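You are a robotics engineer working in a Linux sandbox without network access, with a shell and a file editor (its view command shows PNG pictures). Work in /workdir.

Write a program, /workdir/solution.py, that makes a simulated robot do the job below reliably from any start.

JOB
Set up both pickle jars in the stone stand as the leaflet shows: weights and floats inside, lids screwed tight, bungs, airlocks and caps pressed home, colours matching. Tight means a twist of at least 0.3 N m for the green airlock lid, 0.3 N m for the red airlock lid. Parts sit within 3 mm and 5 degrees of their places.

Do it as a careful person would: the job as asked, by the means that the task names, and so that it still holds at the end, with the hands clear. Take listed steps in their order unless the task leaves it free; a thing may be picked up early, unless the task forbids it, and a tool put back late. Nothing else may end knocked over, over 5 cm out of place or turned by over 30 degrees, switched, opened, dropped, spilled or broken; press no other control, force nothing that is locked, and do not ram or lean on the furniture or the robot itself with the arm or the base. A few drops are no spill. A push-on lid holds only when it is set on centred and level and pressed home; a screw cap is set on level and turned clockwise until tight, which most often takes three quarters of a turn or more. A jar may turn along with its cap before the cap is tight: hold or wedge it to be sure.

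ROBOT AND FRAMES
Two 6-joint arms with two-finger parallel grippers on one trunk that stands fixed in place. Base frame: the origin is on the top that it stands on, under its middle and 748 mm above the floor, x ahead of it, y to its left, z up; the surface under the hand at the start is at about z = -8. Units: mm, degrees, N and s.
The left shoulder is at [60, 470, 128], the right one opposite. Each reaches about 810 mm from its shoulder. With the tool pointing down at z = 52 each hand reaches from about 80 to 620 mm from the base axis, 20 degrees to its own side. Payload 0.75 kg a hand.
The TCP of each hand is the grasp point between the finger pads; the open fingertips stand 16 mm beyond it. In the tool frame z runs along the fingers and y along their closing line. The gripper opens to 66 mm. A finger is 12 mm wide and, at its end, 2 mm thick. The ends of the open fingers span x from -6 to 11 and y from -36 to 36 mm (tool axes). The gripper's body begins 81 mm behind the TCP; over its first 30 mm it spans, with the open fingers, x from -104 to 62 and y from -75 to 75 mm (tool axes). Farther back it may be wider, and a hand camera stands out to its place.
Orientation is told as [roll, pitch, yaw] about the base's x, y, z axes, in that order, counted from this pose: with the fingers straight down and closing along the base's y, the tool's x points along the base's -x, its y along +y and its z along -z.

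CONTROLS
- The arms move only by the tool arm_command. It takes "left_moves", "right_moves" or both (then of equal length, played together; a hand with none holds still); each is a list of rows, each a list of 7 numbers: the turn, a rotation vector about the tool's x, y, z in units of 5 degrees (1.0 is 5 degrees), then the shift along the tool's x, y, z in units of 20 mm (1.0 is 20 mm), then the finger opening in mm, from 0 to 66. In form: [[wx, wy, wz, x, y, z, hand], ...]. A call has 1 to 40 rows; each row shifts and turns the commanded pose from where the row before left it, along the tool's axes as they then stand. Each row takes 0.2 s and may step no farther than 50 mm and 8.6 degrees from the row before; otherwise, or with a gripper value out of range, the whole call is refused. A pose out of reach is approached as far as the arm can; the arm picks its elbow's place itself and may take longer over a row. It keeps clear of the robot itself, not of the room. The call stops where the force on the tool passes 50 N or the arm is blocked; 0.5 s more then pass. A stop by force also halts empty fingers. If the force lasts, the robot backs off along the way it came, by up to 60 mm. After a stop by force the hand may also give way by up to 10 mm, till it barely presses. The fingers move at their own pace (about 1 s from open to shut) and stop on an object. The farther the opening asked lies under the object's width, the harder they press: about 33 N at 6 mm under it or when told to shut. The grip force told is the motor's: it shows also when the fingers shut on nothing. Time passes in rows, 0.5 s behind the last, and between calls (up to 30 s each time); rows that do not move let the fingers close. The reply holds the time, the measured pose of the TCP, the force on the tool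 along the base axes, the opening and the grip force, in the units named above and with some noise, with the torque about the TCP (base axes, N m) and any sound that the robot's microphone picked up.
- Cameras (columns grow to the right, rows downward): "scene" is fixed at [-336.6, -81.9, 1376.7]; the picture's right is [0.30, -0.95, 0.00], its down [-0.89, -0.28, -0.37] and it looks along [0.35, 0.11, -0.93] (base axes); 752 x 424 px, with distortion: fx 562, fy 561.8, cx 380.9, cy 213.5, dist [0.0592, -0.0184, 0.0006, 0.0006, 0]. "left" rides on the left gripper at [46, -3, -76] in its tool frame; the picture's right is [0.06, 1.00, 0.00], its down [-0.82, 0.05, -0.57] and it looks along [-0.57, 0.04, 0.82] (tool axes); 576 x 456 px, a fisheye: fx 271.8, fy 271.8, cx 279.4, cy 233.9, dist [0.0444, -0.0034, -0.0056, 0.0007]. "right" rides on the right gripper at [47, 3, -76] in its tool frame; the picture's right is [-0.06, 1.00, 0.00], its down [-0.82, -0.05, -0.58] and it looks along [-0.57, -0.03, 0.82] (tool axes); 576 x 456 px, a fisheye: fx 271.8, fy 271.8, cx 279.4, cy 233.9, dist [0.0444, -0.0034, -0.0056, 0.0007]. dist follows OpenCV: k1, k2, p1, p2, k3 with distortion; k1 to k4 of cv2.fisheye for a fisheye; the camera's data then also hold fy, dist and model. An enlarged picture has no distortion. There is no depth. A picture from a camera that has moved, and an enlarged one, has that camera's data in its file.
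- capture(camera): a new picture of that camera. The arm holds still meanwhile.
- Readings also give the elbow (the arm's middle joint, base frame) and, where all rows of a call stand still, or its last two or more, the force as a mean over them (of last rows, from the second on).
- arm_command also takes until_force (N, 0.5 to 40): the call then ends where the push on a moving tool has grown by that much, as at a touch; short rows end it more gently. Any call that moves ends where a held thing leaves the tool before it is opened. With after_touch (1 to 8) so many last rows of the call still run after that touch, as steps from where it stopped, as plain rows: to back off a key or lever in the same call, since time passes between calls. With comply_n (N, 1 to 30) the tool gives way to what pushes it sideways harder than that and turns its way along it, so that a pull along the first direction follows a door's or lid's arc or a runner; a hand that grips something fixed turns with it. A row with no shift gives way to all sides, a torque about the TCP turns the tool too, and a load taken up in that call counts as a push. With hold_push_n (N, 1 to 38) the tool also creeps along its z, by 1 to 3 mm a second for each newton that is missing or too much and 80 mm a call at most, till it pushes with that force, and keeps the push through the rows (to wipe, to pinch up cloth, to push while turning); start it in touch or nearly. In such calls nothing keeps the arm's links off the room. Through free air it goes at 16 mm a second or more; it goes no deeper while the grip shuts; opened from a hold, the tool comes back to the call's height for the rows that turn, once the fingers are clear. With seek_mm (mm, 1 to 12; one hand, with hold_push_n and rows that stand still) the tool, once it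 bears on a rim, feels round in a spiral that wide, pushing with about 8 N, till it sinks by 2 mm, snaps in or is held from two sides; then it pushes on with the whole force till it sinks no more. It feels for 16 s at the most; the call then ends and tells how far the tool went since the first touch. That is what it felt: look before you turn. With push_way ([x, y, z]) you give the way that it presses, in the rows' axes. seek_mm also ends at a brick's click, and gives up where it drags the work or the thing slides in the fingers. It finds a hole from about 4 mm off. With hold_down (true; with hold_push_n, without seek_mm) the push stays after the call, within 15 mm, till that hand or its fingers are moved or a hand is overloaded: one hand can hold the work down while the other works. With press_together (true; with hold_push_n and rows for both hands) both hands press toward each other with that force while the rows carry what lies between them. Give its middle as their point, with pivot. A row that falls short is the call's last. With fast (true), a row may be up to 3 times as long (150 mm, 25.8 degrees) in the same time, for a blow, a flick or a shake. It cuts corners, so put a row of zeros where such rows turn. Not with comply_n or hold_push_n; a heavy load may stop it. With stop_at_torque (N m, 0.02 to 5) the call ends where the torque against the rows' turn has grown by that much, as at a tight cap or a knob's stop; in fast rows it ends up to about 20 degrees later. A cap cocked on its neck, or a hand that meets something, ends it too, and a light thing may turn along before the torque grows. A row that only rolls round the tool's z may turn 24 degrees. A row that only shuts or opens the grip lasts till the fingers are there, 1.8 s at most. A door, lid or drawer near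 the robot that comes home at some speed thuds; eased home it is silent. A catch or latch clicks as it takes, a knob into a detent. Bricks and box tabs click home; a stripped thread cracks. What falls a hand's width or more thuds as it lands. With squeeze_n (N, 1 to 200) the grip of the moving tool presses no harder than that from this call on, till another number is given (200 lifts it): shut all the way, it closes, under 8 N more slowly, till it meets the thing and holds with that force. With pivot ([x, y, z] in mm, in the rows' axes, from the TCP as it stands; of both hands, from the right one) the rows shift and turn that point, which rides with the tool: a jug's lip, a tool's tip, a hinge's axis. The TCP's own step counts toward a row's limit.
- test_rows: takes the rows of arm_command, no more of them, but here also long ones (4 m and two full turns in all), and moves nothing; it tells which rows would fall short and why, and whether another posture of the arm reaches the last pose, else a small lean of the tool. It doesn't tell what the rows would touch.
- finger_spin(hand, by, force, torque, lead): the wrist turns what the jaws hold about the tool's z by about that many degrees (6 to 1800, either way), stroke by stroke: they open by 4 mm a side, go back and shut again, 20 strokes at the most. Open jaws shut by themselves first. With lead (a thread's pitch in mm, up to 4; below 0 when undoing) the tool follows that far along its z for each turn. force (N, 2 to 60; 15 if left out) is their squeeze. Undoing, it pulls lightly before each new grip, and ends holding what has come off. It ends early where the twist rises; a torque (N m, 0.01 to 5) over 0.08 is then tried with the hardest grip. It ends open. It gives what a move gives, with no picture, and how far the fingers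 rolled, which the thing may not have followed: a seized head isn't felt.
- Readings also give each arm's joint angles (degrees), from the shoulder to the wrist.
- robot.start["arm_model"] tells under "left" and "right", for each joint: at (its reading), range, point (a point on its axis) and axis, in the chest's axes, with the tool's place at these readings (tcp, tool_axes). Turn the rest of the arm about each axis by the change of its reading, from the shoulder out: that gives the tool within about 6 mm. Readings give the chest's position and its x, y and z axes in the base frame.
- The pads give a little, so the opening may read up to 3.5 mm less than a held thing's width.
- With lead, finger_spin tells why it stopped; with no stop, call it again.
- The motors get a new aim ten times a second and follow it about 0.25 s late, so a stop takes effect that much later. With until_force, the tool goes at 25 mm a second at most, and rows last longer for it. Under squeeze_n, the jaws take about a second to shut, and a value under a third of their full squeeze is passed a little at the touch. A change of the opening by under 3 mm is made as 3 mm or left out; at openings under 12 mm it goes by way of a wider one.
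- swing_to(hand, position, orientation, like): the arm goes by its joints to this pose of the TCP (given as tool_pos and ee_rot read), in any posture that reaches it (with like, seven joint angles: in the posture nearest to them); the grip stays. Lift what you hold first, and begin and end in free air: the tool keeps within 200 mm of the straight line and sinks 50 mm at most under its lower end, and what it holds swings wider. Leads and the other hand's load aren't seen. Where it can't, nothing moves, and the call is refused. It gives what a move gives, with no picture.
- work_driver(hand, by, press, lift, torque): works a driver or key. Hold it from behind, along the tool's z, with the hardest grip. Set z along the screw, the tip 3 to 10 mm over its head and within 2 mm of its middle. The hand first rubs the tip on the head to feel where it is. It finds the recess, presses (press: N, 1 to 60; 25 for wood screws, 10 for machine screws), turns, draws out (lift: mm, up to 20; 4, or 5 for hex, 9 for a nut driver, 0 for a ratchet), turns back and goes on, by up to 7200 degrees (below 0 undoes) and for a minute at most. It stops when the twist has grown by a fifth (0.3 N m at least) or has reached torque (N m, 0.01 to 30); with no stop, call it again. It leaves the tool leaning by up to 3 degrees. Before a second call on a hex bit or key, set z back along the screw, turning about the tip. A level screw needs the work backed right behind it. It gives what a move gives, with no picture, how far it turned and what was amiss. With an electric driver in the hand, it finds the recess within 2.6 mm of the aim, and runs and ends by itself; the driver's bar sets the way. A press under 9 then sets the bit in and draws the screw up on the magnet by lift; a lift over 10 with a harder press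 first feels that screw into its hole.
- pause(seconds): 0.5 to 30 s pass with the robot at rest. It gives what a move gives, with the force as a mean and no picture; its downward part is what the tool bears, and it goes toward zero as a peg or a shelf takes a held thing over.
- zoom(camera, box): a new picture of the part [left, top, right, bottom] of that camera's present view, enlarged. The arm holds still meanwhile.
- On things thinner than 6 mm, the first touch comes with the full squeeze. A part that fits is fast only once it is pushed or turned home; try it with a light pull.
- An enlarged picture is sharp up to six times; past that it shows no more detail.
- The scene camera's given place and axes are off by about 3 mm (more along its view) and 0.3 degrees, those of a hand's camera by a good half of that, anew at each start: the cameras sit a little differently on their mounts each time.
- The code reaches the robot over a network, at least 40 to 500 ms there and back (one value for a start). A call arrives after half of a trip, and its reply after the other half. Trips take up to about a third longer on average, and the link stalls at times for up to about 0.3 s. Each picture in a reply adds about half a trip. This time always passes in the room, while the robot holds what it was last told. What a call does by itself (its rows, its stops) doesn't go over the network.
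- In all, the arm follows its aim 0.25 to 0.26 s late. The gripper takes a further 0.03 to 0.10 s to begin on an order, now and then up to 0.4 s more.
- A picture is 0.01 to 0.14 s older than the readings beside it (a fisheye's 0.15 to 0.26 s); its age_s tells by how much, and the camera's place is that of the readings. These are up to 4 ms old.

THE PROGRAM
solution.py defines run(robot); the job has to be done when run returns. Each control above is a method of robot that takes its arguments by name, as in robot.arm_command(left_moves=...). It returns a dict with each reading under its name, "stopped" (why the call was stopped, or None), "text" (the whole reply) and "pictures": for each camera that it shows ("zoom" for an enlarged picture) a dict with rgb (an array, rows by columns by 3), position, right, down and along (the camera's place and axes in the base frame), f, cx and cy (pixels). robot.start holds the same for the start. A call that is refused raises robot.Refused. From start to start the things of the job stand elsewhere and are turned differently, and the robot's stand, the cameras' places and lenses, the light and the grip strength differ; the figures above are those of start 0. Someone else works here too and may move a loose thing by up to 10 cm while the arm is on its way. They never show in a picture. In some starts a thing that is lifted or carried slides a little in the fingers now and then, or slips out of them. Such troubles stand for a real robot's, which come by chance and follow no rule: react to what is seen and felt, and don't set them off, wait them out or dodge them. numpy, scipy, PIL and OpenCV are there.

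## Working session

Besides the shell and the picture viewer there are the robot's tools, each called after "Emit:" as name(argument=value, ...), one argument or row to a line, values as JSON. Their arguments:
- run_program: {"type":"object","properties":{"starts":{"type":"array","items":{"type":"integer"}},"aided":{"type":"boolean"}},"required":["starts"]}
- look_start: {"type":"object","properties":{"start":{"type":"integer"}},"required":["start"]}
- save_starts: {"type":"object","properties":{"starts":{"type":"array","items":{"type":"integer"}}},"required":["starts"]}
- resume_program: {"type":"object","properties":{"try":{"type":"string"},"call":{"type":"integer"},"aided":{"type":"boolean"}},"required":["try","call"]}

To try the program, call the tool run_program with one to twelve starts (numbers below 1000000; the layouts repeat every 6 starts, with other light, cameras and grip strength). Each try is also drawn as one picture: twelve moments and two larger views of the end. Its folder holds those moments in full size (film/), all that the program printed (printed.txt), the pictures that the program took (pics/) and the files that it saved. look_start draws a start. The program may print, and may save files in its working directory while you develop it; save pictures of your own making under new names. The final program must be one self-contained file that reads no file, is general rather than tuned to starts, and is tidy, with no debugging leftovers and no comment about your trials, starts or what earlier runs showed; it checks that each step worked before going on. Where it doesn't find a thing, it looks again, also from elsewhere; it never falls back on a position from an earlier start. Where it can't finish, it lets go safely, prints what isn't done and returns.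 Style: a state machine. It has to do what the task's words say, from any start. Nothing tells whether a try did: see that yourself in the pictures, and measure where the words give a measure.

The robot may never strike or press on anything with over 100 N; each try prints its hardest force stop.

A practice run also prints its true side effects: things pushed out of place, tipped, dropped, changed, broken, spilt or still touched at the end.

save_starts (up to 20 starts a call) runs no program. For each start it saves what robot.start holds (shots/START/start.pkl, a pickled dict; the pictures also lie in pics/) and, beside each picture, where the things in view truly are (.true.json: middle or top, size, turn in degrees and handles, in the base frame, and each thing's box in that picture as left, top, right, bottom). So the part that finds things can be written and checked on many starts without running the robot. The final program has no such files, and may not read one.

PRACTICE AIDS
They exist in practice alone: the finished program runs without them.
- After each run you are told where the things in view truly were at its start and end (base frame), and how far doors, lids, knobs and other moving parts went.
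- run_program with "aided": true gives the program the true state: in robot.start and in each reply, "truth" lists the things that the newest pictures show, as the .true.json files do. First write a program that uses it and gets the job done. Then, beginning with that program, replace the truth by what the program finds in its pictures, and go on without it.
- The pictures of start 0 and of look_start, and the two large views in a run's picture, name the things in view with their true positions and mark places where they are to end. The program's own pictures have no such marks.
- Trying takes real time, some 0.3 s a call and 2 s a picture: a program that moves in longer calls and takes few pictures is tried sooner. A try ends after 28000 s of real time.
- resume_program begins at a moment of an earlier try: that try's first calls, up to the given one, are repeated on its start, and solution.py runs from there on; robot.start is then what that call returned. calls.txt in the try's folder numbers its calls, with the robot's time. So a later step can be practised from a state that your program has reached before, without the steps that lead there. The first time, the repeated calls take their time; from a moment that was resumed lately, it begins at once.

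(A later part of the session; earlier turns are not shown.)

```bash
cd /workdir && cat src/f_job.py
```

```text
# ---------------------------------------------------------------------------- the job

# rest: the foot's height over the board as laid out; hold: the TCP's height over the foot;
# width and squeeze: of the grip; onto: what the part sits on; mouth and seat: the foot's height
# over that one's foot where it enters and when it is home; short: how far above home it comes
# to lie, or is let go, before it is screwed or pressed or drops.
Handling = collections.namedtuple('Handling', 'rest hold width squeeze onto mouth seat short')
STEPS = {
    'jar': Handling(0, 92, 58, FULL_SQUEEZE, 'stand', STAND_HEIGHT, POCKET_FLOOR, 0),
    'weight': Handling(0, 30, 13, 25, 'jar', 132, 104, 0),
    'lid': Handling(0, 19.5, 58, FULL_SQUEEZE, 'jar', 132, 119, 6),
    'bung': Handling(1.3, 26.5, 25, 7, 'lid', 22, 15, 1.2),
    'airlock': Handling(2, 66, 33, 20, 'bung', 19, 1.6, 1.2),
    'float': Handling(0, 41.5, 22, 12, 'airlock', 73, 33, 17),
    'cap': Handling(0, 18.5, 39, 20, 'airlock', 73, 64.3, 1.2),
}
# Push fits: the opening of the fingertips that press on the part, and the height they press at.
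TAMPING = {'bung': (16, 19), 'airlock': (0, 64), 'cap': (16, 12)}
# Places of the left hand from where it looks for things; the right hand's are mirrored.
LOOKOUTS = [(130, 245, 275), (30, 200, 250), (215, 165, 275), (170, 50, 260), (250, 280, 250),
            (50, 290, 220), (130, 150, 250), (150, 260, 190), (250, 90, 270)]
AXIS_X = 2  # where a part's axis lies between the pads
THREAD_PITCH, TIGHT, HARDEST_PUSH, TRIES = 4, 0.48, 40, 6


class Setback(Exception):
    """A step did not work out."""


class Kit:
    """One jar with its parts, and the arm that sets it up."""

    def __init__(self, arm, stand):
        self.arm, self.route, self.stand = arm, Route(arm), stand
        self.parts = {kind: arm.world.new(kind) for kind in STEPS}
        self.done = []

    def base_of(self, part):
        return self.parts.get(STEPS[part.kind].onto, self.stand)

    def socket(self, part, x):
        """The foot of what the part sits on, on the part's axis."""
        pose = self.base_of(part).at(x)
        side = np.sign(pose[1, 0]) * self.arm.outward * (part.kind == 'jar')
        return pose @ frame((side * POCKET_PITCH, 0, 0))

    def travel(self, goal):
        if self.route.travel(goal):
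            raise Setback('the hand was stopped on its way')

    def go_over(self, x, y, z):
        self.travel(pointing_down((x, y, z), -90 * self.arm.outward))

    def park(self):
        self.go_over(170, 330 * self.arm.outward, max(self.arm.pose[2, 3], 200))


class Job:
    """The state machine: each state does one step and returns the state that comes next."""

    def __init__(self, robot):
        self.robot, self.world = robot, World()
        self.stand = self.world.new('stand')
        self.kits = [Kit(Arm(robot, side, self.world), self.stand) for side in ('left', 'right')]
        self.plan = [(kit, kind) for kind in STEPS for kit in self.kits]
        self.kit = self.arm = self.part = self.how = None
        self.source = None  # the hand's pose where it took the part
        self.spin = 0.0  # the part's yaw on its base
        self.setbacks = 0

    def run(self):
        state = self.survey
        while state is not None:
            state = self.advance(state)

    def advance(self, state):
        try:
            return state()
        except (Setback, self.robot.Refused) as trouble:
            print(f'{self.part or "survey"}: {trouble}')
            self.setbacks += 1
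            if self.setbacks > TRIES + 1 or self.part is None:
                return self.report
            return self.recover if self.setbacks < TRIES else self.give_up

    # ------------------------------------------------------------------------ looking

    def look(self, *things, points=None):
        """Takes a close picture of these things. Returns for each whether it is there."""
        if points is None:
            points = np.vstack([thing.corners(10) for thing in things])
        view = self.arm.picture(None if self.part.holder and self.part.kind == 'jar' else points)
        seen = [self.world.observe(view, thing, variances(4, 4, 5, 5) if thing.holder
                                   else variances(4, 3, 1.5, 4)) for thing in things]
        for other in self.world.landmarks(view):
            if other not in things:
                self.world.observe(view, other)
        return seen

    def look_round(self, kit, lookouts, wanted, doubt=0.3):
        """Goes from lookout to lookout until each wanted thing has been seen from two of them."""
        sure = set()
        for x, y, z in lookouts:
            kit.go_over(x, y, z)
            view = kit.arm.picture(np.array(list(itertools.product((x - 140, x + 140),
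                                                                   (y - 140, y + 140), (0, 60)))))
            for thing in self.world.landmarks(view):
                slack = variances(3, 1, 2 * (thing.kind == 'airlock'), 6) if thing in wanted else None
                seen = self.world.observe(view, thing, slack)
                if seen:
                    sure.add(thing)
                elif seen is False and thing in wanted and thing not in sure:
                    thing.anchor = None
            for thing in wanted:
                if thing.anchor is None:
                    self.find(kit, view, thing, (x, y), doubt)
            if sure.issuperset(wanted):
                return

    def find(self, kit, view, thing, middle, doubt):
        """Searches one picture. The first coloured part that is found tells the kit's colour."""
        if thing is self.stand:
            self.world.find(view, thing, middle, 200, 0)
            return
        for colour in [thing.colour] if thing.colour else ['green', 'red'] * (thing.kind == 'lid'):
            for part in kit.parts.values():
                part.colour = colour
            if self.world.find(view, thing, middle, 200, BOARD + STEPS[thing.kind].rest, doubt):
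                kit.colour = colour
                return
        for part in kit.parts.values():
            part.colour = getattr(kit, 'colour', None)

    # ------------------------------------------------------------------------ the part at hand

    def socket(self):
        return self.kit.socket(self.part, self.world.belief.x)

    def fitting(self, height, turn=0.0):
        """The hand's pose that holds the part on its axis, with its foot at this height."""
        return self.socket() @ upright((0, 0, height), self.spin + turn) @ inverse(self.part.pose)

    def gripping(self, yaw):
        return pointing_down(carry(self.part.pose, (0, 0, self.how.hold)), yaw) @ frame((-AXIS_X, 0, 0))

    def in_socket(self):
        return inverse(self.socket()) @ self.part.place

    def height(self):
        return self.in_socket()[2, 3]

    def overlap(self):
        """How far the fingertips reach down past the part's top."""
        return self.part.shape.height - self.how.hold + 16

    def yaws_for(self, thing):
        """The hand's possible yaws: a jar has to be taken and set down square."""
        if self.part.kind == 'jar':
            return wrap(yaw_of(thing.pose), 90) + np.array([-90, 0, 90])
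        return np.arange(-130, 131, 10)

    def holds(self):
        give = 12 if self.part.kind == 'bung' else 4.5
        return self.arm.grip == 0 and -give < self.arm.opening - self.how.width < 3

    def check_hold(self):
        if not self.holds():
            raise Setback('it is not between the fingers')

    def rise(self, height):
        self.arm.go(lifted(self.arm.pose, height), 70)

    def take_hold(self):
        """Shuts the fingers on the part, which from then on is known in the tool's frame."""
        arm, part = self.arm, self.part
        arm.set_grip(0, squeeze_n=self.how.squeeze)
        self.check_hold()

        def in_hand(x):
            pose = inverse(arm.linkage.tool(arm.joints, x)) @ part.at(x)
            pose[1, 3] -= carry(pose, (0, 0, self.how.hold - 8))[1]
            return pose

        part.define(in_hand, variances(0.7, 0.7, 1, 1.5), arm)

    def let_go(self, fall=0.0):
        arm, part = self.arm, self.part
        part.define(lambda x: lifted(arm.linkage.tool(arm.joints, x) @ part.at(x), -fall),
                    variances(1.2, 1.5, 0.7, 2))
        arm.set_grip(min(OPEN, self.how.width + (8 if part.kind == 'weight' else 12)))

    def push_until_snap(self, pose_at, height, lowest):
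        """Pushes harder and harder, until the part is heard to snap home or something slides."""
        for push in range(10, HARDEST_PUSH + 15, 5):
            if 'snap' in self.arm.heard or self.arm.force[2] > HARDEST_PUSH or height() < lowest:
                break
            if self.arm.go(pose_at(height()), 25, push=push, rest=2):
                break
        hardest = self.arm.force[2]
        self.arm.go(pose_at(height()), 25, push=3)
        return hardest

    # ------------------------------------------------------------------------ states

    def survey(self):
        for kit in self.kits:
            self.world.calibrate_mount(kit.arm.wide_view)
        for kit in sorted(self.kits, key=lambda kit: -abs(kit.arm.pose[1, 3])):
            kit.arm.go(pointing_down((250, 400 * kit.arm.outward, 280), 0))
        for kit in self.kits:
            wanted = [kit.parts[kind] for kind in ('lid', 'cap', 'bung', 'weight', 'float', 'airlock', 'jar')]
            self.look_round(kit, np.array(LOOKOUTS) * (1, kit.arm.outward, 1), wanted + [self.stand])
            kit.park()
        return self.next_part if self.stand.anchor is not None else self.report

    def next_part(self):
        if self.kit is not None:
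            self.kit.park()
        if not self.plan:
            return self.report
        self.kit, kind = self.plan.pop(0)
        self.arm, self.part, self.how = self.kit.arm, self.kit.parts[kind], STEPS[kind]
        self.setbacks = 0
        for thing in self.world.things:
            thing.loosen(variances(0.5, 0, 0, 0.3))
        return self.approach if self.part.anchor is not None else self.search

    def search(self):
        """Looks for the part: first over where it was last, then from all the lookouts."""
        lookouts = list(np.array(LOOKOUTS) * (1, self.arm.outward, 1))
        if self.part.anchor is not None:
            x, y = self.part.place[:2, 3]
            lookouts.sort(key=lambda lookout: np.hypot(lookout[0] - x, lookout[1] - y))
        self.part.anchor = self.part.holder = None
        self.arm.grip = OPEN
        self.look_round(self.kit, lookouts, [self.part], doubt=6)
        if self.part.anchor is None:
            raise Setback('it is not to be seen standing upright')
        return self.approach

    def approach(self):
        """Brings the open fingers over the part, and makes sure twice that it is still there."""
        arm, part = self.arm, self.part
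        arm.grip = min(OPEN, self.how.width + (12 if part.kind == 'weight' else 20))
        part.loosen(variances(1, 0.3, 1 * (part.kind == 'airlock'), 3))
        yaw = self.kit.route.best_yaw(self.gripping(0)[:3, 3], [part, *self.kit.done[:0]], self.yaws_for(part))
        self.spin = yaw - yaw_of(part.pose)
        self.kit.travel(lifted(self.gripping(yaw), self.overlap() + 50))
        for gap in (10, None):
            if not self.look(part)[0]:
                raise Setback('it is not where it was')
            if gap:
                arm.go(lifted(self.gripping(yaw_of(part.pose) + self.spin), self.overlap() + gap), 100)
        return self.pick

    def pick(self):
        arm, tip = self.arm, (AXIS_X, 0, 12)
        self.source = self.gripping(yaw_of(self.part.pose) + self.spin)
        arm.line_up(lifted(self.source, self.overlap() + 8), tip, 1.3, 5)
        if arm.go(lifted(self.source, 3), 50) or arm.offset(self.source, tip)[2] < -9:
            raise Setback('the fingers met something')
        arm.line_up(self.source, tip, 1, 1.3)
        self.take_hold()
        self.rise(35)
        self.check_hold()
        return self.bring

    def bring(self):
        """Carries the part over its place, and looks at both from aside and from right above."""
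        kit, part, how = self.kit, self.part, self.how
        base, spot = kit.base_of(part), carry(self.socket(), (0, 0, how.seat + how.hold))
        if part.kind == 'lid':
            yaw = self.stroke()[0]
        else:
            yaw = kit.route.best_yaw(spot, [self.stand, *kit.done], self.yaws_for(base))
        self.spin = wrap(yaw - yaw_of(base.pose @ inverse(part.pose)))
        if part.kind == 'jar':
            self.spin -= wrap(self.spin, 90)
        kit.travel(self.fitting(how.mouth + 30) @ frame((-25, 0, 0)))
        self.check_hold()
        seen = self.look_at_mouth()[0]
        self.arm.go(self.fitting(how.mouth + 13), 70)
        if not (self.look_at_mouth()[0] or seen):
            return self.find_stand
        return self.insert

    def look_at_mouth(self):
        base = self.kit.base_of(self.part)
        mouth = carry(self.socket(), loop(circle(min(base.shape.radius, 36) + 6, 8), self.how.mouth))
        return self.look(base, self.part, points=np.vstack([mouth, self.part.corners(4)]))

    def find_stand(self):
        """The free hand looks for the stand anew; what is set up in it has gone along with it."""
        self.kit.park()
        helper, = (kit for kit in self.kits if kit is not self.kit)
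        self.stand.anchor = None
        lookouts = sorted(np.array(LOOKOUTS) * (1, helper.arm.outward, 1), key=lambda at: abs(at[1]))
        self.look_round(helper, lookouts, [self.stand])
        helper.park()
        raise Setback('its place was not where it had been')

    def insert(self):
        """Lowers the part in small steps, and pushes a little where it stops too early."""
        arm, how = self.arm, self.how
        goal, push = how.seat + how.short, 0
        self.check_hold()
        arm.line_up(self.fitting(how.mouth + 3.5), self.part.pose[:3, 3])
        arm.heard = ''
        while self.height() > goal + 0.7 and push <= 6:
            before = self.height()
            step = 5 if before > how.mouth - 4 else 11
            arm.go(self.fitting(max(before - step, goal - 1)), 25, push=push)
            push += 3 * (before - self.height() < 1)
        self.check_hold()
        self.look_at_mouth()
        if self.height() > goal + 2.5:
            raise Setback('it did not go in')
        if self.part.kind == 'lid':
            return self.screw
        return self.press if self.part.kind in TAMPING else self.release

    def stroke(self):
        """The hand's yaws between which it can turn the lid clockwise."""
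        yaws = np.arange(-130, 131, 5)
        spot = carry(self.socket(), (0, 0, self.how.seat + self.how.hold))
        tight = yaws[self.kit.route.free_yaws(spot, [self.stand, self.part, *self.kit.done], yaws) < 8]
        return min([*tight[tight > 30], 135]) - 5, max([*tight[tight < -30], -135]) + 5

    def screw(self):
        """Turns the lid stroke by stroke: quickly while it runs free, then in small steps."""
        arm, (first, last), turned, strained = self.arm, self.stroke(), 0.0, 0.0
        while arm.torque[2] < TIGHT:
            if turned > 900 or strained > 90:
                raise Setback('it does not get tight')
            if yaw_of(arm.pose) < last + 6:
                self.regrip(first)
            before = yaw_of(arm.pose)
            free = arm.torque[2] < 0.17
            angle = before - last if free else 6 if arm.torque[2] < 0.3 else 3
            self.spin = yaw_of(self.in_socket())
            arm.go([self.fitting(self.height() - THREAD_PITCH * a / 360, -a)
                    for a in np.linspace(0, angle, int(angle / 15) + 2)[1:]], 200, push=3, rest=2,
                   **({'stop_at_torque': 0.14} if free else {}))
            turned += before - yaw_of(arm.pose)
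            strained += 2 if free else angle
            self.check_hold()
        arm.go(arm.pose, push=0)
        return self.release

    def regrip(self, yaw):
        self.spin = yaw_of(self.in_socket())
        poses = [self.fitting(self.height(), a) for a in np.linspace(0, yaw - yaw_of(self.arm.pose), 12)]
        self.arm.set_grip(OPEN)
        self.arm.go(poses, 210)
        self.arm.line_up(poses[-1], self.part.pose[:3, 3], 1.2, 1.5)
        self.arm.set_grip(0)
        self.check_hold()

    def press(self):
        self.arm.set_grip(0, squeeze_n=FULL_SQUEEZE)
        self.push_until_snap(self.fitting, self.height, self.how.seat - 3)
        return self.release

    def release(self):
        if self.part.kind in ('weight', 'float'):
            self.arm.line_up(self.fitting(self.height()), self.part.pose[:3, 3], 1, 3)
        self.let_go(self.height() - self.how.seat)
        self.rise(self.overlap() + 25)
        return self.check

    def check(self):
        seen = self.look(self.part)[0]
        if not seen:
            self.arm.go(lifted(self.arm.pose, 15) @ frame((-25, 0, 0)), 70)
            seen = self.look(self.part)[0]
        off = self.in_socket()[:3, 3] - (0, 0, self.how.seat)
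        if not seen or np.linalg.norm(off[:2]) > 3 or abs(off[2]) > 3 or tilt_of(self.in_socket()) > 5:
            raise Setback('it does not sit in its place')
        if self.part.kind in TAMPING and 'snap' not in self.arm.heard:
            return self.tamp
        self.kit.done.append(self.part)
        return self.next_part

    def tamp(self):
        """Presses the part home from above with the fingertips."""
        arm, tip = self.arm, np.array([3.5, 0, 16])
        opening, top = TAMPING[self.part.kind]
        touch = pointing_down(carry(self.part.pose, (0, 0, top)), yaw_of(arm.pose)) @ frame(-tip)
        arm.set_grip(opening, squeeze_n=FULL_SQUEEZE)
        arm.go(lifted(touch, self.part.shape.height - top + 6), 50)
        arm.line_up(lifted(touch, 4), tip)
        arm.go(lifted(touch, -1), 25, push=0)
        self.push_until_snap(functools.partial(lifted, touch), lambda: -arm.offset(touch, tip)[2], -6)
        self.rise(40)
        arm.set_grip(min(OPEN, self.how.width + 12))
        if 'snap' not in arm.heard:
            raise Setback('it did not snap home')
        return self.check

    def recover(self):
        if self.holds():
            self.rise(max(self.how.mouth + 15 - self.height(), 5) if self.part.holder else 0)
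            return self.bring
        self.arm.grip = min(OPEN, self.how.width + 12)
        self.rise(40)
        return self.search

    def give_up(self):
        self.plan = [(kit, kind) for kit, kind in self.plan if kit is not self.kit]
        if self.holds():
            self.kit.travel(lifted(self.source, 30))
            self.arm.go(self.source, 40)
            self.let_go()
        self.rise(self.overlap() + 25)
        return self.next_part

    def report(self):
        left = [str(part) for kit in self.kits for part in kit.parts.values() if part not in kit.done]
        print('Not done: ' + ', '.join(left) if left else 'Both jars are set up.')


def run(robot):
    Job(robot).run()
```

```bash
cd /workdir && cat my/devhead.py my/full.py my/build.sh my/n.sh; ls runs | tail -20; df -h . | tail -1
```

```text
# ======== DEV ========
import pickle, time as _time, traceback
np.set_printoptions(suppress=True,linewidth=200,precision=2)
class Rec:
    def __init__(s,robot): s._r=robot; s.start=robot.start; s.Refused=robot.Refused; s.log=[('start',{},robot.start)]; s.n=0; s.last=robot.start; s.truth={}; s._t(robot.start)
    def _t(s,r):
        for t in r.get('truth') or []:
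            if 'size' in t: s.truth[(t['name'],t['centre'][1]>0 if t['name'] in('pickle weight','airlock float') else None)]=t
    def __getattr__(s,name):
        if name.startswith('__'): raise AttributeError(name)
        def f(**kw):
            r=getattr(s._r,name)(**kw); s.n+=1; s._t(r)
            if 'clock' in r: s.last=r
            c=dict(r); c['pictures']={k:{a:b for a,b in p.items() if a!='rgb'} for k,p in r.get('pictures',{}).items()}
            s.log.append((name,kw,c)); return r
        return f
    def save(s): pickle.dump(s.log,open('log.pkl','wb'))
_F=None
def note(*a):
    global _F
    if _F is None: _F=open('notes.txt','w')
    print(*a,file=_F,flush=True)
def run(robot):
    r=Rec(robot)
    try: main(r)
    except Exception: print(traceback.format_exc()[-1500:])
    finally: r.save()
class _P(pickle.Pickler):
    def persistent_id(s,o):
        if isinstance(o,Rec): return ('rec',)
        if isinstance(o,type) and globals().get(o.__name__) is o: return ('cls',o.__name__)
        if isinstance(o,Shape): return ('shape',[k for k in SHAPES if SHAPES[k] is o][0])
        if isinstance(o,np.ndarray) and o.ndim==3 and o.shape[0]>300: return ('img',)
def dump(obj,robot,tag):
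    with open(f'state_{robot.n+robot.base}.pkl','wb') as f: _P(f).dump(obj)
    note('== call',robot.n+robot.base,tag,'t',robot.last['clock'])
def load(path,robot):
    class U(pickle.Unpickler):
        def persistent_load(s,p): return robot if p[0]=='rec' else None if p[0]=='img' else globals()[p[1]] if p[0]=='cls' else SHAPES[p[1]]
    robot.base=int(path.split('_')[-1][:-4])
    return U(open(path,'rb')).load()
Rec.base=0
def tname(t):
    if t.kind=='stand': return ('jar stand',None)
    if t.kind in('weight','float'): return ({'weight':'pickle weight','float':'airlock float'}[t.kind],t.colour=='green')
    return (t.colour+' '+{'jar':{'green':'tomato jar','red':'pepper jar'}[t.colour],'lid':'airlock lid','cap':'airlock cap'}.get(t.kind,t.kind),None)
def tru(robot,t):
    u=robot.truth.get(tname(t))
    return np.full(5,np.nan) if u is None else np.array([*u['centre'],u.get('yaw',0),u.get('tilt',0)],float)
def draw(w,v,things,name):
    im=np.clip(v.rgb[:,:,::-1],0,255).astype(np.uint8).copy()
    for t in things:
        if t.anchor is None: continue
        f=Fit(v,t.shape,w.in_camera(v,t,w.belief.x),np.eye(6),w.screens(v,t))
        for u in v.project(carry(f.pose,f.points)): cv2.circle(im,tuple(u.round().astype(int)),1,(255,0,255) if t.holder is None else (255,255,0),-1)
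    cv2.imwrite(name+'.jpg',im)
RESUME=None; STOP=None
import os
if os.path.exists('/workdir/my/resume.txt'): exec(open('/workdir/my/resume.txt').read())
def main(robot):
    N=lambda:robot.n+robot.base
    obs=World.observe; log=[]
    def observe(w,v,t,slack=None):
        f=w.match(v,t)[2] if slack is not None else None; r=obs(w,v,t,slack)
        if slack is not None: log.append(f'{t.kind}:{str(r)[0]}'+(f' {f.support:.2f}/{f.share:.2f} s{f.surprise:.1f}'+(f' c{f.colour_share(t.looks):.1f}' if not r else '') if f else ''))
        w.lastview=v; return r
    World.observe=observe
    lk=Job.look
    def look(j,*a,**k):
        log.clear(); r=lk(j,*a,**k); note('  look',N(),*log); v=j.world.__dict__.pop('lastview'); draw(j.world,v,j.world.in_view(v),f'v{N():03d}_{j.part.kind}'); return r
    Job.look=look
    snd=Arm.send
    def send(a,aims,rest,**o):
        r=snd(a,aims,rest,**o); j=J[0]; s=''
        if j.part is not None and j.part.anchor is not None and j.stand.anchor is not None and a is j.arm:
            P=j.in_socket()
            if np.linalg.norm(P[:2,3])<12 and j.part.holder: s=f'sock {(j.socket()[:3,:3]@P[:3,3]).round(1)} tilt {tilt_of(P):.1f}'
        note('    mv',N(),a.side[0],len(aims)-1,s or a.pose[:3,3].round(1),f'yaw {yaw_of(a.pose):.0f} F',a.force.round(),f'T {a.torque[2]:.2f} op {a.opening}',tru(robot,j.part) if j.part is not None and j.part.colour and robot.truth else '',robot.last.get('heard') or '',(r or '')[:70]); return r
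    Arm.send=send
    if RESUME: job,name=load(RESUME,robot); state=getattr(job,name)
    else: job=Job(robot); state=job.survey
    J=[job]
    while state is not None:
        job.world.__dict__.pop('lastview',None)
        dump((job,state.__name__),robot,f'{state.__name__} {job.part}')
        if STOP and STOP(job,state.__name__): break
        if state.__name__=='next_part' and job.part in (job.kit.done if job.kit else []): note('## placed',job.part,job.in_socket()[:3,3].round(1),f'tilt {tilt_of(job.in_socket()):.1f} setbacks {job.setbacks}')
        n=job.setbacks; state=job.advance(state)
        if job.setbacks>n: note('## SETBACK',N())
#!/bin/bash
# build.sh            -> final ;  build.sh devfile... -> dev build
cd /workdir
if [ $# = 0 ]; then cat src/[a-z]_*.py > solution.py; else cat src/[a-z]_*.py my/devhead.py "$@" > solution.py; fi
python3 -m py_compile solution.py && rm -rf __pycache__
#!/bin/bash
# n.sh run from to
awk -v a=$2 -v b=$3 '{n=($1=="==")?$3:$2; if ($1=="##") n=p; p=n; if (n+0>=a && n+0<=b) print}' /workdir/runs/$1/notes.txt | sed 's/  */ /g; s/\[ /[/g; s/ \]/]/g; s/\. / /g; s/\.\]/]/g; s/^ mv //' | cut -c1-${4:-170}
008_start0
009_start7
010_start1
010_start12
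010_start3
010_start4
010_start5
010_start8
011_start0
012_start0
013_start0
014_start0
015_start1
015_start12
015_start2
015_start3
015_start4
015_start5
016_start0
016_start5
/dev/vda        252G  1.9G   80G   3% /
```

```bash
cd /workdir && ls runs/016_start0 | head -30; ls runs/016_start0/pics | wc -l; my/n.sh 016_start0 0 75
```

```text
calls.txt
film
film.png
log.pkl
notes.txt
pics
printed.txt
solution.py
state_0.pkl
state_100.pkl
state_104.pkl
state_110.pkl
state_114.pkl
state_123.pkl
state_125.pkl
state_126.pkl
state_127.pkl
state_131.pkl
state_136.pkl
state_140.pkl
state_149.pkl
state_152.pkl
state_153.pkl
state_154.pkl
state_158.pkl
state_164.pkl
state_168.pkl
state_174.pkl
state_236.pkl
state_237.pkl
178
== call 0 survey None t 0.0
1 l 7 [249.8 399.9 278.7] yaw -0 F [6 -1 3] T -0.02 op 66.0 
2 r 15 [248.2 -402.4 280.2] yaw -0 F [6 2 4] T -0.03 op 66.0 
3 l 20 [129.2 245.5 272.2] yaw -90 F [0 0 3] T -0.03 op 66.0 
5 l 6 [30.5 201.5 248.4] yaw -90 F [-0 -2 4] T 0.02 op 66.0 
7 l 9 [215.6 165.3 272.2] yaw -90 F [-4 5 -5] T 0.04 op 66.0 
9 l 6 [171.5 50.1 257.3] yaw -90 F [0 -1 4] T 0.02 op 66.0 
11 l 10 [249.7 278.5 249.5] yaw -90 F [5 -5 3] T 0.08 op 66.0 
13 l 5 [168.7 329.1 249.5] yaw -90 F [4 -5 2] T -0.03 op 66.0 
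14 r 20 [128.3 -246.9 276.2] yaw 90 F [0 0 4] T 0.01 op 66.0 
16 r 6 [27.2 -201.7 248.3] yaw 90 F [-0 6 4] T 0.02 op 66.0 
18 r 9 [217.8 -167 272.8] yaw 90 F [-4 -7 -6] T 0.00 op 66.0 
20 r 6 [169.8 -48.5 257.1] yaw 90 F [0 -1 2] T 0.01 op 66.0 
22 r 10 [249.7 -279.6 251] yaw 90 F [4 6 5] T 0.02 op 66.0 
24 r 4 [170.5 -330.9 253.1] yaw 90 F [4 4 4] T 0.04 op 66.0 
== call 24 next_part None t 59.4
== call 24 approach green jar t 59.4
25 l 8 [246.1 226.5 199.4] yaw -84 F [-0 -1 4] T -0.02 op 66.0 [254 225 68 -84 0] 
 look 26 jar:T 0.69/1.00 s0.8
27 l 3 [246.5 225.8 158.7] yaw -84 F [-1 -1 3] T 0.01 op 66.0 [254 225 68 -84 0] 
 look 28 jar:T 0.65/1.00 s0.8
== call 28 pick green jar t 64.5
29 l 1 [246.4 226.7 157.3] yaw -84 F [4 -4 2] T 0.04 op 66.0 [254 225 68 -84 0] 
30 l 2 [245.6 224.2 156.8] yaw -84 F [-4 6 -2] T 0.05 op 66.0 [254 225 68 -84 0] 
31 l 8 [246.7 227.2 95.4] yaw -84 F [-0 -0 4] T 0.01 op 66.0 [254 225 68 -84 0] 
32 l 2 [246.2 225.6 91.5] yaw -84 F [-3 4 0] T 0.02 op 66.0 [254 225 68 -84 0] 
33 l 2 [245.2 224.5 91.6] yaw -84 F [2 -3 -2] T -0.02 op 66.0 [254 225 68 -84 0] 
34 l 2 [246 225.3 91.4] yaw -84 F [5 -6 0] T -0.01 op 66.0 [254 225 68 -84 0] 
35 l 2 [244.5 226.5 92.3] yaw -84 F [4 -6 -3] T -0.04 op 66.0 [254 225 68 -84 0] 
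36 l 2 [245.2 224.8 94] yaw -84 F [-2 4 -2] T -0.03 op 66.0 [254 225 68 -84 0] 
37 l 0 [245.1 224.6 94] yaw -83 F [-1 3 3] T 0.01 op 57.6 [254 225 68 -84 0] 
38 l 4 [243.8 225.7 124.8] yaw -84 F [2 -0 -11] T -0.02 op 57.6 [252 227 99 -84 1] 
== call 38 bring green jar t 80.8
39 l 10 [131.8 31.6 142.9] yaw -71 F [-2 9 -6] T -0.05 op 57.6 [140 34 116 -72 0] 
 look 40 stand:T 1.00/0.30 s0.8 jar:T 0.58/1.00 s0.7
41 l 3 sock [-1 2.4 39.9] tilt 1.5 yaw -71 F [2 -11 -4] T -0.06 op 57.6 [131 58 97 -71 2] 
 look 42 stand:N jar:T 0.60/1.00 s0.2
== call 42 insert green jar t 86.5
43 l 2 sock [0.2 -0.1 37.4] tilt 0.2 yaw -71 F [1 -11 -5] T 0.01 op 57.6 [132 57 94 -71 0] 
44 l 2 sock [1.4 0.1 32.2] tilt 0.6 yaw -71 F [1 -5 -2] T 0.01 op 57.6 [133 58 89 -71 1] 
45 l 2 sock [0.8 -0.6 32] tilt 0.7 yaw -71 F [-1 6 -6] T 0.00 op 57.6 [133 57 89 -71 1] 
46 l 2 sock [1.3 -2.2 31.7] tilt 1.1 yaw -71 F [-1 2 -1] T 0.02 op 57.6 [133 56 89 -71 1] 
47 l 3 sock [0.7 0.5 28.8] tilt 0.6 yaw -71 F [-1 -1 -1] T 0.03 op 57.6 [133 58 86 -71 0] 
48 l 4 sock [0.5 0.7 19.2] tilt 0.4 yaw -71 F [-0 -0 -1] T -0.01 op 57.6 [133 58 76 -71 0] 
49 l 3 sock [0.8 -0.1 13.6] tilt 0.5 yaw -71 F [1 -1 3] T 0.00 op 57.6 [133 58 71 -71 0] 
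50 l 2 sock [0.8 -0.1 13.6] tilt 0.5 yaw -71 F [1 -3 4] T 0.00 op 57.6 [133 58 71 -71 0] 
 look 51 stand:T 0.93/0.38 s1.5 jar:T 0.54/0.90 s0.9
== call 51 release green jar t 99.2
52 l 0 [125.3 55.2 97.8] yaw -71 F [0 1 0] T -0.05 op 66.0 [133 57 70 -71 0] 
53 l 8 [125.1 55.5 185.8] yaw -71 F [1 -2 -4] T -0.03 op 66.0 [133 57 70 -71 0] 
== call 53 check green jar t 103.9
 look 54 jar:T 0.67/0.90 s1.5
== call 54 next_part green jar t 103.9
## placed green jar [-0.1 -0.5 12.3] tilt 0.2 setbacks 0
55 l 11 [165.8 330.1 207.6] yaw -90 F [3 -6 2] T 0.04 op 66.0 [133 57 70 -71 0] 
== call 55 approach red jar t 108.2
56 r 9 [258 -185.4 197.9] yaw 86 F [1 1 4] T 0.05 op 66.0 [267 -188 68 -94 0] 
 look 57 jar:T 0.78/1.00 s0.9
58 r 3 [257.7 -185.9 158.4] yaw 86 F [1 1 5] T -0.03 op 66.0 [267 -188 68 -94 0] 
 look 59 jar:T 0.65/1.00 s1.0
== call 59 pick red jar t 113.5
60 r 2 [261.1 -187.2 155.4] yaw 86 F [-5 -5 -3] T 0.03 op 66.0 [267 -188 68 -94 0] 
61 r 2 [261.7 -185.6 154.2] yaw 87 F [-3 -4 -2] T 0.03 op 66.0 [267 -188 68 -94 0] 
62 r 2 [259.7 -184.4 154.8] yaw 87 F [7 8 2] T 0.01 op 66.0 [267 -188 68 -94 0] 
63 r 8 [260.6 -185.6 97.7] yaw 86 F [0 2 4] T -0.01 op 66.0 [267 -188 68 -94 0] 
64 r 2 [259.4 -184.8 94.2] yaw 87 F [-2 -2 2] T -0.01 op 66.0 [267 -188 68 -94 0] 
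65 r 0 [259.3 -184.7 94.2] yaw 87 F [-3 -4 2] T 0.01 op 57.6 [267 -188 68 -94 0] 
66 r 4 [257.7 -185.9 123.3] yaw 87 F [0 -1 -11] T 0.03 op 57.6 [265 -190 97 -94 1] 
== call 66 bring red jar t 126.0
67 r 16 [147.5 -12.9 148.6] yaw 110 F [0 2 0] T -0.06 op 57.6 [157 -17 123 -71 1] 
 look 68 stand:T 0.96/0.31 s0.8 jar:F 0.59/1.00 s0.9 c0.2
69 r 4 sock [-1.5 -0.2 40.2] tilt 0.8 yaw 110 F [2 13 -4] T 0.00 op 57.6 [165 -40 98 -71 1] 
 look 70 stand:N jar:F 0.54/1.00 s0.9 c0.2
== call 70 insert red jar t 133.1
71 r 2 sock [0.4 2.6 42.8] tilt 0.1 yaw 109 F [-3 -11 -7] T -0.01 op 57.6 [167 -38 101 -72 0] 
72 r 3 sock [0 1.6 40] tilt 0.5 yaw 109 F [0 1 -2] T -0.01 op 57.6 [167 -39 98 -71 1] 
73 r 2 sock [-0.6 -0.8 37] tilt 0.9 yaw 109 F [0 1 -2] T -0.01 op 57.6 [167 -41 95 -71 1] 
74 r 3 sock [-0.7 -1.9 34.5] tilt 1.4 yaw 109 F [-2 -8 -5] T 0.03 op 57.6 [167 -41 93 -72 1] 
75 r 2 sock [-0.1 -1.8 31] tilt 1.1 yaw 110 F [4 12 -4] T 0.00 op 57.6 [167 -41 89 -71 1] 
```

```bash
cd /workdir && my/n.sh 016_start0 150 205
```

```text
150 r 2 sock [0.2 -0.4 103.9] tilt 0.5 yaw 90 F [0 -4 2] T -0.06 op 12.8 [168 -42 120 -56 1] 
151 r 0 [159.1 -37.4 137.2] yaw 90 F [1 -1 1] T 0.01 op 20.7 [167 -41 119 -56 0] 
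152 r 4 [158.7 -37.3 174.6] yaw 90 F [-0 -2 -5] T -0.01 op 20.7 [167 -41 119 -56 0] 
== call 152 check red weight t 264.9
 look 153 weight:T 0.77/0.97 s1.1
== call 153 next_part red weight t 264.9
## placed red weight [0.6 -0.4 103.6] tilt 0.2 setbacks 0
154 r 12 [167.9 -332.7 207.1] yaw 90 F [2 5 3] T -0.01 op 20.7 [167 -41 119 -56 0] 
== call 154 approach green lid t 269.1
155 l 16 [157.2 218.7 94.4] yaw -40 F [-2 -0 3] T 0.02 op 66.0 [159 216 13 -84 0] 
 look 156 lid:T 0.82/1.00 s0.6
157 l 4 [154.4 218.8 49.2] yaw -40 F [1 -1 5] T 0.00 op 66.0 [159 216 13 -84 0] 
 look 158 lid:T 0.75/1.00 s0.4
== call 158 pick green lid t 275.7
159 l 2 [152.5 217.4 48.5] yaw -40 F [-0 6 1] T 0.00 op 66.0 [159 216 13 -84 0] 
160 l 4 [152.9 218.3 22.7] yaw -40 F [-1 -0 4] T 0.06 op 66.0 [159 216 13 -84 0] 
161 l 2 [151.3 218.7 19.6] yaw -40 F [-1 6 1] T 0.02 op 66.0 [159 216 13 -84 0] 
162 l 2 [152.8 218.1 21.3] yaw -40 F [-0 -0 -4] T -0.04 op 66.0 [159 216 13 -84 0] 
163 l 0 [153.3 217.1 21.5] yaw -40 F [0 -1 0] T -0.01 op 56.3 [160 216 14 -84 0] 
164 l 4 [152.9 217.2 55.5] yaw -40 F [0 -1 -5] T 0.03 op 56.3 [160 216 48 -84 0] 
== call 164 bring green lid t 285.7
165 l 31 [125.5 85.3 183.1] yaw 79 F [-0 8 -3] T 0.00 op 56.3 [133 83 174 34 1] 
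 look 166 jar:T 0.68/0.60 s1.3 lid:T 0.75/0.96 s1.9
167 l 3 sock [-1.8 -2.4 143.7] tilt 0.1 yaw 80 F [-0 8 -2] T -0.01 op 56.3 [131 55 159 36 1] 
 look 168 jar:T 0.76/0.38 s1.0 lid:T 0.71/0.98 s0.7
== call 168 insert green lid t 295.7
169 l 4 sock [-1.1 -1.7 133.5] tilt 1.9 yaw 80 F [-0 2 1] T -0.03 op 56.3 [132 55 149 36 2] 
170 l 3 sock [-0.8 1.1 128.4] tilt 1.2 yaw 80 F [0 -9 -1] T 0.03 op 56.3 [132 58 144 36 2] 
171 l 2 sock [-0.4 -0.2 134.7] tilt 0.1 yaw 80 F [0 -3 -4] T 0.05 op 56.3 [133 57 150 36 0] 
172 l 2 sock [0 0.7 129.4] tilt 0.0 yaw 80 F [0 -2 3] T 0.03 op 56.3 [133 58 145 36 0] 
173 l 2 sock [-1.2 0.7 125] tilt 0.2 yaw 80 F [1 -2 3] T 0.01 op 56.3 [132 58 141 36 0] 
 look 174 jar:T 0.78/0.38 s3.0 lid:T 0.73/0.97 s0.3
== call 174 screw green lid t 304.2
175 l 33 sock [1.3 0.5 122.9] tilt 0.4 yaw -100 F [2 -8 2] T 0.07 op 56.3 [133 57 138 -144 0] 
176 l 0 sock [-1.7 1 121.5] tilt 0.2 yaw -100 F [1 -8 1] T 0.00 op 66.0 [132 57 138 -144 0] 
177 l 32 sock [-2.7 -0.1 122.9] tilt 0.3 yaw 80 F [1 -9 1] T 0.02 op 66.0 [132 57 138 -144 0] 
178 l 2 sock [-0.7 0.4 122.8] tilt 0.5 yaw 80 F [-0 2 -1] T -0.02 op 66.0 [132 57 138 -144 0] 
179 l 0 sock [0.3 0.5 122.6] tilt 0.4 yaw 80 F [-0 3 0] T -0.01 op 56.5 [132 57 138 -144 0] 
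180 l 33 sock [0.6 -0.2 120.8] tilt 0.3 yaw -100 F [2 -9 2] T 0.05 op 56.5 [133 58 136 36 0] 
181 l 0 sock [-0.8 -0.3 120.8] tilt 0.3 yaw -100 F [1 -7 2] T -0.06 op 66.0 [132 57 136 36 0] 
182 l 32 sock [-1.7 0 121.8] tilt 0.2 yaw 80 F [2 -10 1] T 0.00 op 66.0 [132 57 136 36 0] 
183 l 2 sock [-0.5 0.1 122.1] tilt 0.3 yaw 80 F [-0 7 -3] T -0.02 op 66.0 [132 57 136 36 0] 
184 l 0 sock [-0.2 -0 122.3] tilt 0.4 yaw 80 F [-2 8 0] T 0.03 op 56.3 [132 57 136 36 0] 
185 l 33 sock [0.8 -0 120.4] tilt 0.1 yaw -99 F [2 -9 0] T 0.22 op 56.3 [133 57 134 -143 0] 
186 l 0 sock [-0.5 -0.3 120.3] tilt 0.2 yaw -100 F [2 -5 0] T 0.02 op 66.0 [132 57 134 -143 0] 
187 l 32 sock [-1.9 1.5 121.7] tilt 0.1 yaw 80 F [1 -10 2] T -0.03 op 66.0 [132 57 134 -143 0] 
188 l 2 sock [-0.4 -0.4 124.8] tilt 0.3 yaw 80 F [-1 8 -2] T -0.02 op 66.0 [132 57 134 -143 0] 
189 l 2 sock [0.2 -0.2 122.4] tilt 0.2 yaw 80 F [1 -1 2] T -0.01 op 66.0 [132 57 134 -143 0] 
190 l 2 sock [0.2 0 118.7] tilt 0.7 yaw 80 F [-1 6 -0] T -0.03 op 66.0 [132 57 134 -143 0] 
191 l 2 sock [-0.6 0.8 119.2] tilt 1.1 yaw 80 F [0 -3 -3] T -0.01 op 66.0 [132 57 134 -143 0] 
192 l 2 sock [-0.1 -1.3 121.5] tilt 0.1 yaw 80 F [2 -8 0] T 0.01 op 66.0 [132 57 134 -143 0] 
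193 l 0 sock [-0 -1.4 121.5] tilt 0.3 yaw 80 F [0 -10 2] T 0.01 op 56.3 [132 57 134 -143 0] 
194 l 33 sock [0 -1 121.5] tilt 0.3 yaw 76 F [0 0 -0] T -0.01 op 56.3 [132 57 134 -147 0] stopped in row 3 (left hand): the torque grew by the amount asked; the
195 l 33 sock [-0.2 -1.3 121.4] tilt 0.3 yaw 69 F [-0 -1 5] T -0.10 op 56.3 [132 57 134 -153 0] stopped in row 4 (left hand): the torque grew by the amount asked; the
196 l 32 sock [-0 -1 121] tilt 0.3 yaw 68 F [0 1 1] T -0.08 op 56.3 [133 57 134 -155 0] stopped in row 3 (left hand): the torque grew by the amount asked; the
197 l 31 sock [0.8 -0.5 121] tilt 0.1 yaw 66 F [-0 1 0] T -0.05 op 56.3 [134 58 134 -157 0] stopped in row 3 (left hand): the torque grew by the amount asked; the
198 l 31 sock [1.2 -0.1 121] tilt 0.1 yaw 64 F [-0 2 0] T -0.04 op 56.3 [134 58 134 -158 0] stopped in row 3 (left hand): the torque grew by the amount asked; the
199 l 31 sock [1.9 -0 121] tilt 0.2 yaw 63 F [0 2 0] T -0.02 op 56.3 [135 58 134 -160 0] stopped in row 3 (left hand): the torque grew by the amount asked; the
200 l 30 sock [1.7 0.2 121] tilt 0.2 yaw 60 F [-0 2 -1] T -0.04 op 56.3 [135 58 134 -163 0] stopped in row 3 (left hand): the torque grew by the amount asked; the
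201 l 30 sock [2 0.4 121.1] tilt 0.2 yaw 56 F [-0 1 -0] T -0.06 op 56.3 [135 58 134 -167 0] stopped in row 3 (left hand): the torque grew by the amount asked; the
202 l 29 sock [2 0.4 121.1] tilt 0.2 yaw 52 F [-0 1 0] T -0.06 op 56.3 [135 58 134 -171 0] stopped in row 4 (left hand): the torque grew by the amount asked; the
203 l 28 sock [1.1 0.5 121.2] tilt 0.3 yaw 47 F [0 -1 1] T -0.15 op 56.3 [134 58 134 -176 0] stopped in row 3 (left hand): the torque grew by the amount asked; the
204 l 28 sock [1.1 0.5 121.3] tilt 0.2 yaw 43 F [-0 1 0] T -0.09 op 56.3 [134 58 134 -180 0] stopped in row 4 (left hand): the torque grew by the amount asked; the
205 l 27 sock [0.9 0.6 121.2] tilt 0.3 yaw 39 F [0 2 1] T -0.03 op 56.3 [134 58 134 176 0] stopped in row 4 (left hand): the torque grew by the amount asked; the
```

View /workdir/start0/pics/000_scene.png

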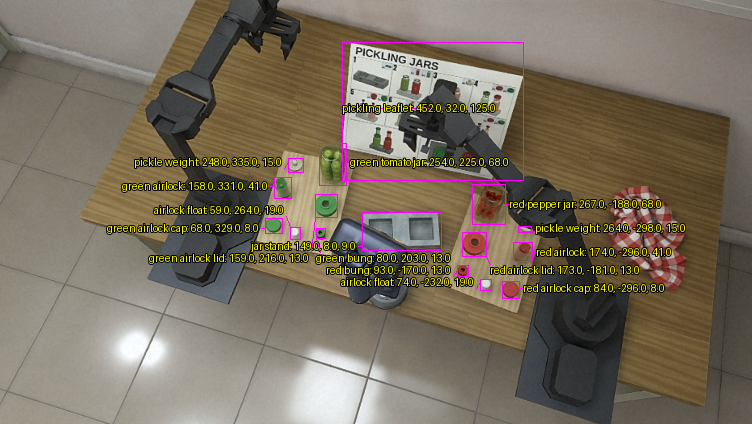

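```bash
cd /workdir && my/n.sh 016_start5 28 75; cat runs/016_start5/printed.txt | head -20
```

```text
 look 28 jar:T 0.64/1.00 s1.1
== call 28 pick green jar t 61.7
29 l 2 [227.5 191.2 158.4] yaw -89 F [-4 6 -3] T 0.00 op 66.0 [227 190 70 -89 0] 
30 l 2 [228.6 189.6 159.1] yaw -89 F [-4 6 -3] T 0.02 op 66.0 [227 190 70 -89 0] 
31 l 8 [231.8 190.6 98.4] yaw -88 F [1 -1 4] T -0.02 op 66.0 [227 190 70 -89 0] 
32 l 3 [228.9 191.3 94.5] yaw -89 F [1 -1 3] T -0.02 op 66.0 [227 190 70 -89 0] 
33 l 0 [228.6 191.2 94.2] yaw -89 F [1 1 4] T -0.03 op 57.6 [228 190 70 -89 0] 
34 l 4 [227.8 192.4 120.9] yaw -89 F [1 -0 -11] T 0.00 op 57.6 [227 192 97 -89 1] 
== call 34 bring green jar t 72.7
35 l 9 [135.3 26.3 150] yaw -101 F [-1 12 -8] T -0.01 op 57.6 [135 26 126 -101 0] 
 look 36 stand:T 0.97/0.31 s1.0 jar:T 0.55/1.00 s1.2
37 l 4 sock [-0.2 1.5 38.8] tilt 1.4 yaw -101 F [1 -12 -4] T 0.04 op 57.6 [140 50 97 -101 1] 
 look 38 stand:N jar:T 0.61/1.00 s0.8
== call 38 insert green jar t 78.3
39 l 2 sock [0.8 0.2 37.9] tilt 0.4 yaw -101 F [1 -14 -3] T 0.00 op 57.6 [141 51 96 -101 0] 
40 l 2 sock [-1.5 -1.4 37.6] tilt 0.6 yaw -101 F [3 -12 -4] T 0.00 op 57.6 [139 49 96 -102 1] 
41 l 2 sock [-0.3 2.1 37.8] tilt 0.4 yaw -101 F [2 -13 -5] T -0.03 op 57.6 [140 52 96 -101 0] 
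42 l 2 sock [0.9 0.4 37.8] tilt 0.7 yaw -101 F [0 -0 -6] T 0.02 op 57.6 [141 51 96 -101 1] 
43 l 2 sock [-0.5 0.1 37.7] tilt 0.7 yaw -101 F [-2 5 -7] T 0.02 op 57.6 [139 51 96 -102 1] 
44 l 2 sock [-0 -2.6 40.9] tilt 1.1 yaw -101 F [-1 10 -7] T -0.01 op 57.6 [140 49 99 -101 1] 
45 l 3 sock [0.8 -0.1 41] tilt 0.7 yaw -101 F [-1 10 -7] T 0.00 op 57.6 [141 51 99 -101 1] 
46 l 2 sock [0.4 -0.3 40.1] tilt 0.5 yaw -101 F [-0 3 -4] T -0.01 op 57.6 [141 51 98 -101 1] 
 look 47 stand:N jar:T 0.56/1.00 s0.3
## SETBACK 47
== call 47 recover green jar t 90.1
48 l 2 sock [1.1 -2.2 48.9] tilt 0.7 yaw -101 F [-0 -0 -10] T -0.02 op 57.6 [141 49 107 -101 1] 
== call 48 bring green jar t 92.3
49 l 3 [135.7 24.6 157] yaw -101 F [-2 12 -8] T -0.01 op 57.6 [136 24 131 -101 1] 
 look 50 stand:T 0.98/0.32 s0.6 jar:T 0.59/1.00 s0.2
51 l 4 sock [-0.1 2.1 41.8] tilt 1.0 yaw -101 F [2 -12 -5] T 0.03 op 57.6 [140 51 100 -101 1] 
 look 52 stand:N jar:T 0.62/1.00 s0.8
== call 52 insert green jar t 96.5
53 l 3 sock [0.2 -1.5 43.5] tilt 0.4 yaw -101 F [-1 10 -6] T -0.03 op 57.6 [140 48 101 -101 1] 
54 l 3 sock [0.8 -1.8 38.8] tilt 0.8 yaw -101 F [-1 4 -4] T 0.00 op 57.6 [141 47 97 -101 1] 
55 l 2 sock [-0.6 0.4 36.5] tilt 1.2 yaw -101 F [1 -4 -2] T 0.01 op 57.6 [139 49 94 -101 1] 
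56 l 2 sock [-0.2 1.2 31.7] tilt 0.9 yaw -101 F [2 -11 -4] T -0.04 op 57.6 [140 50 90 -101 1] 
57 l 3 sock [0.7 0.9 36.3] tilt 0.4 yaw -101 F [2 -13 -4] T 0.03 op 57.6 [141 51 94 -101 0] 
58 l 2 sock [0.3 -0.4 37] tilt 0.2 yaw -101 F [0 0 -10] T 0.00 op 57.6 [141 49 95 -101 0] 
59 l 2 sock [0.1 -1.2 34.8] tilt 0.2 yaw -101 F [2 -5 -2] T -0.05 op 57.6 [140 49 93 -101 0] 
60 l 2 sock [-0.8 -1.6 31.8] tilt 0.5 yaw -101 F [0 -5 -2] T -0.01 op 57.6 [139 49 90 -101 0] 
61 l 2 sock [-0.1 -1.1 28.9] tilt 0.6 yaw -101 F [0 -4 -2] T 0.04 op 57.6 [140 49 87 -101 1] 
62 l 4 sock [0.4 -0.9 24.4] tilt 0.8 yaw -101 F [-0 -0 1] T 0.01 op 57.6 [140 50 82 -101 1] 
63 l 4 sock [0.4 -0.9 19.7] tilt 0.9 yaw -101 F [-1 0 -1] T -0.02 op 57.6 [140 50 78 -101 1] 
64 l 3 sock [0.2 -1.2 18.1] tilt 1.0 yaw -101 F [-0 -1 0] T 0.02 op 57.6 [140 50 76 -101 1] 
65 l 3 sock [0.5 -1.3 17.5] tilt 0.8 yaw -101 F [-3 10 -6] T -0.01 op 57.6 [140 49 76 -101 1] 
66 l 3 sock [0.3 -0.4 15] tilt 0.8 yaw -101 F [1 -3 -1] T -0.02 op 57.6 [140 50 73 -101 1] 
67 l 2 sock [0.3 0 14.4] tilt 0.4 yaw -101 F [-1 7 -5] T 0.00 op 57.6 [140 50 73 -102 0] 
68 l 2 sock [0.1 -1.2 14.4] tilt 0.6 yaw -101 F [-0 6 -4] T -0.01 op 57.6 [140 49 72 -101 1] 
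 look 69 stand:T 0.94/0.34 s1.4 jar:T 0.51/0.90 s0.6
## SETBACK 69
== call 69 recover green jar t 120.9
70 l 4 sock [-1.6 -1.9 49.5] tilt 0.8 yaw -101 F [0 -1 -10] T 0.01 op 57.6 [139 49 107 -101 1] 
== call 70 bring green jar t 123.5
71 l 3 [135.8 26.7 153.2] yaw -101 F [-2 12 -8] T -0.05 op 57.6 [135 26 127 -101 1] 
 look 72 stand:T 0.98/0.31 s0.6 jar:T 0.56/1.00 s0.4
73 l 4 sock [0.5 0.6 42.1] tilt 0.7 yaw -101 F [2 -14 -4] T 0.02 op 57.6 [141 50 100 -101 1] 
 look 74 stand:N jar:T 0.58/1.00 s0.7
== call 74 insert green jar t 127.7
75 l 2 sock [-0.5 -1.6 43.6] tilt 0.4 yaw -101 F [-1 10 -7] T 0.01 op 57.6 [140 48 101 -102 0] 
green jar: it did not go in
green jar: it did not go in
green jar: it did not go in
green jar: it did not go in
green jar: it did not go in
red weight: it is not where it was
green lid: it is not between the fingers
green lid: it is not to be seen standing upright
green lid: it is not to be seen standing upright
green lid: it is not to be seen standing upright
green lid: it is not to be seen standing upright
green lid: it is not to be seen standing upright
red lid: its place was not where it had been
red lid: it did not go in
red lid: its place was not where it had been
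red lid: its place was not where it had been
red lid: its place was not where it had been
red lid: its place was not where it had been
Not done: green lid, green bung, green airlock, green float, green cap, red lid, red bung, red airlock, red float, red cap
```

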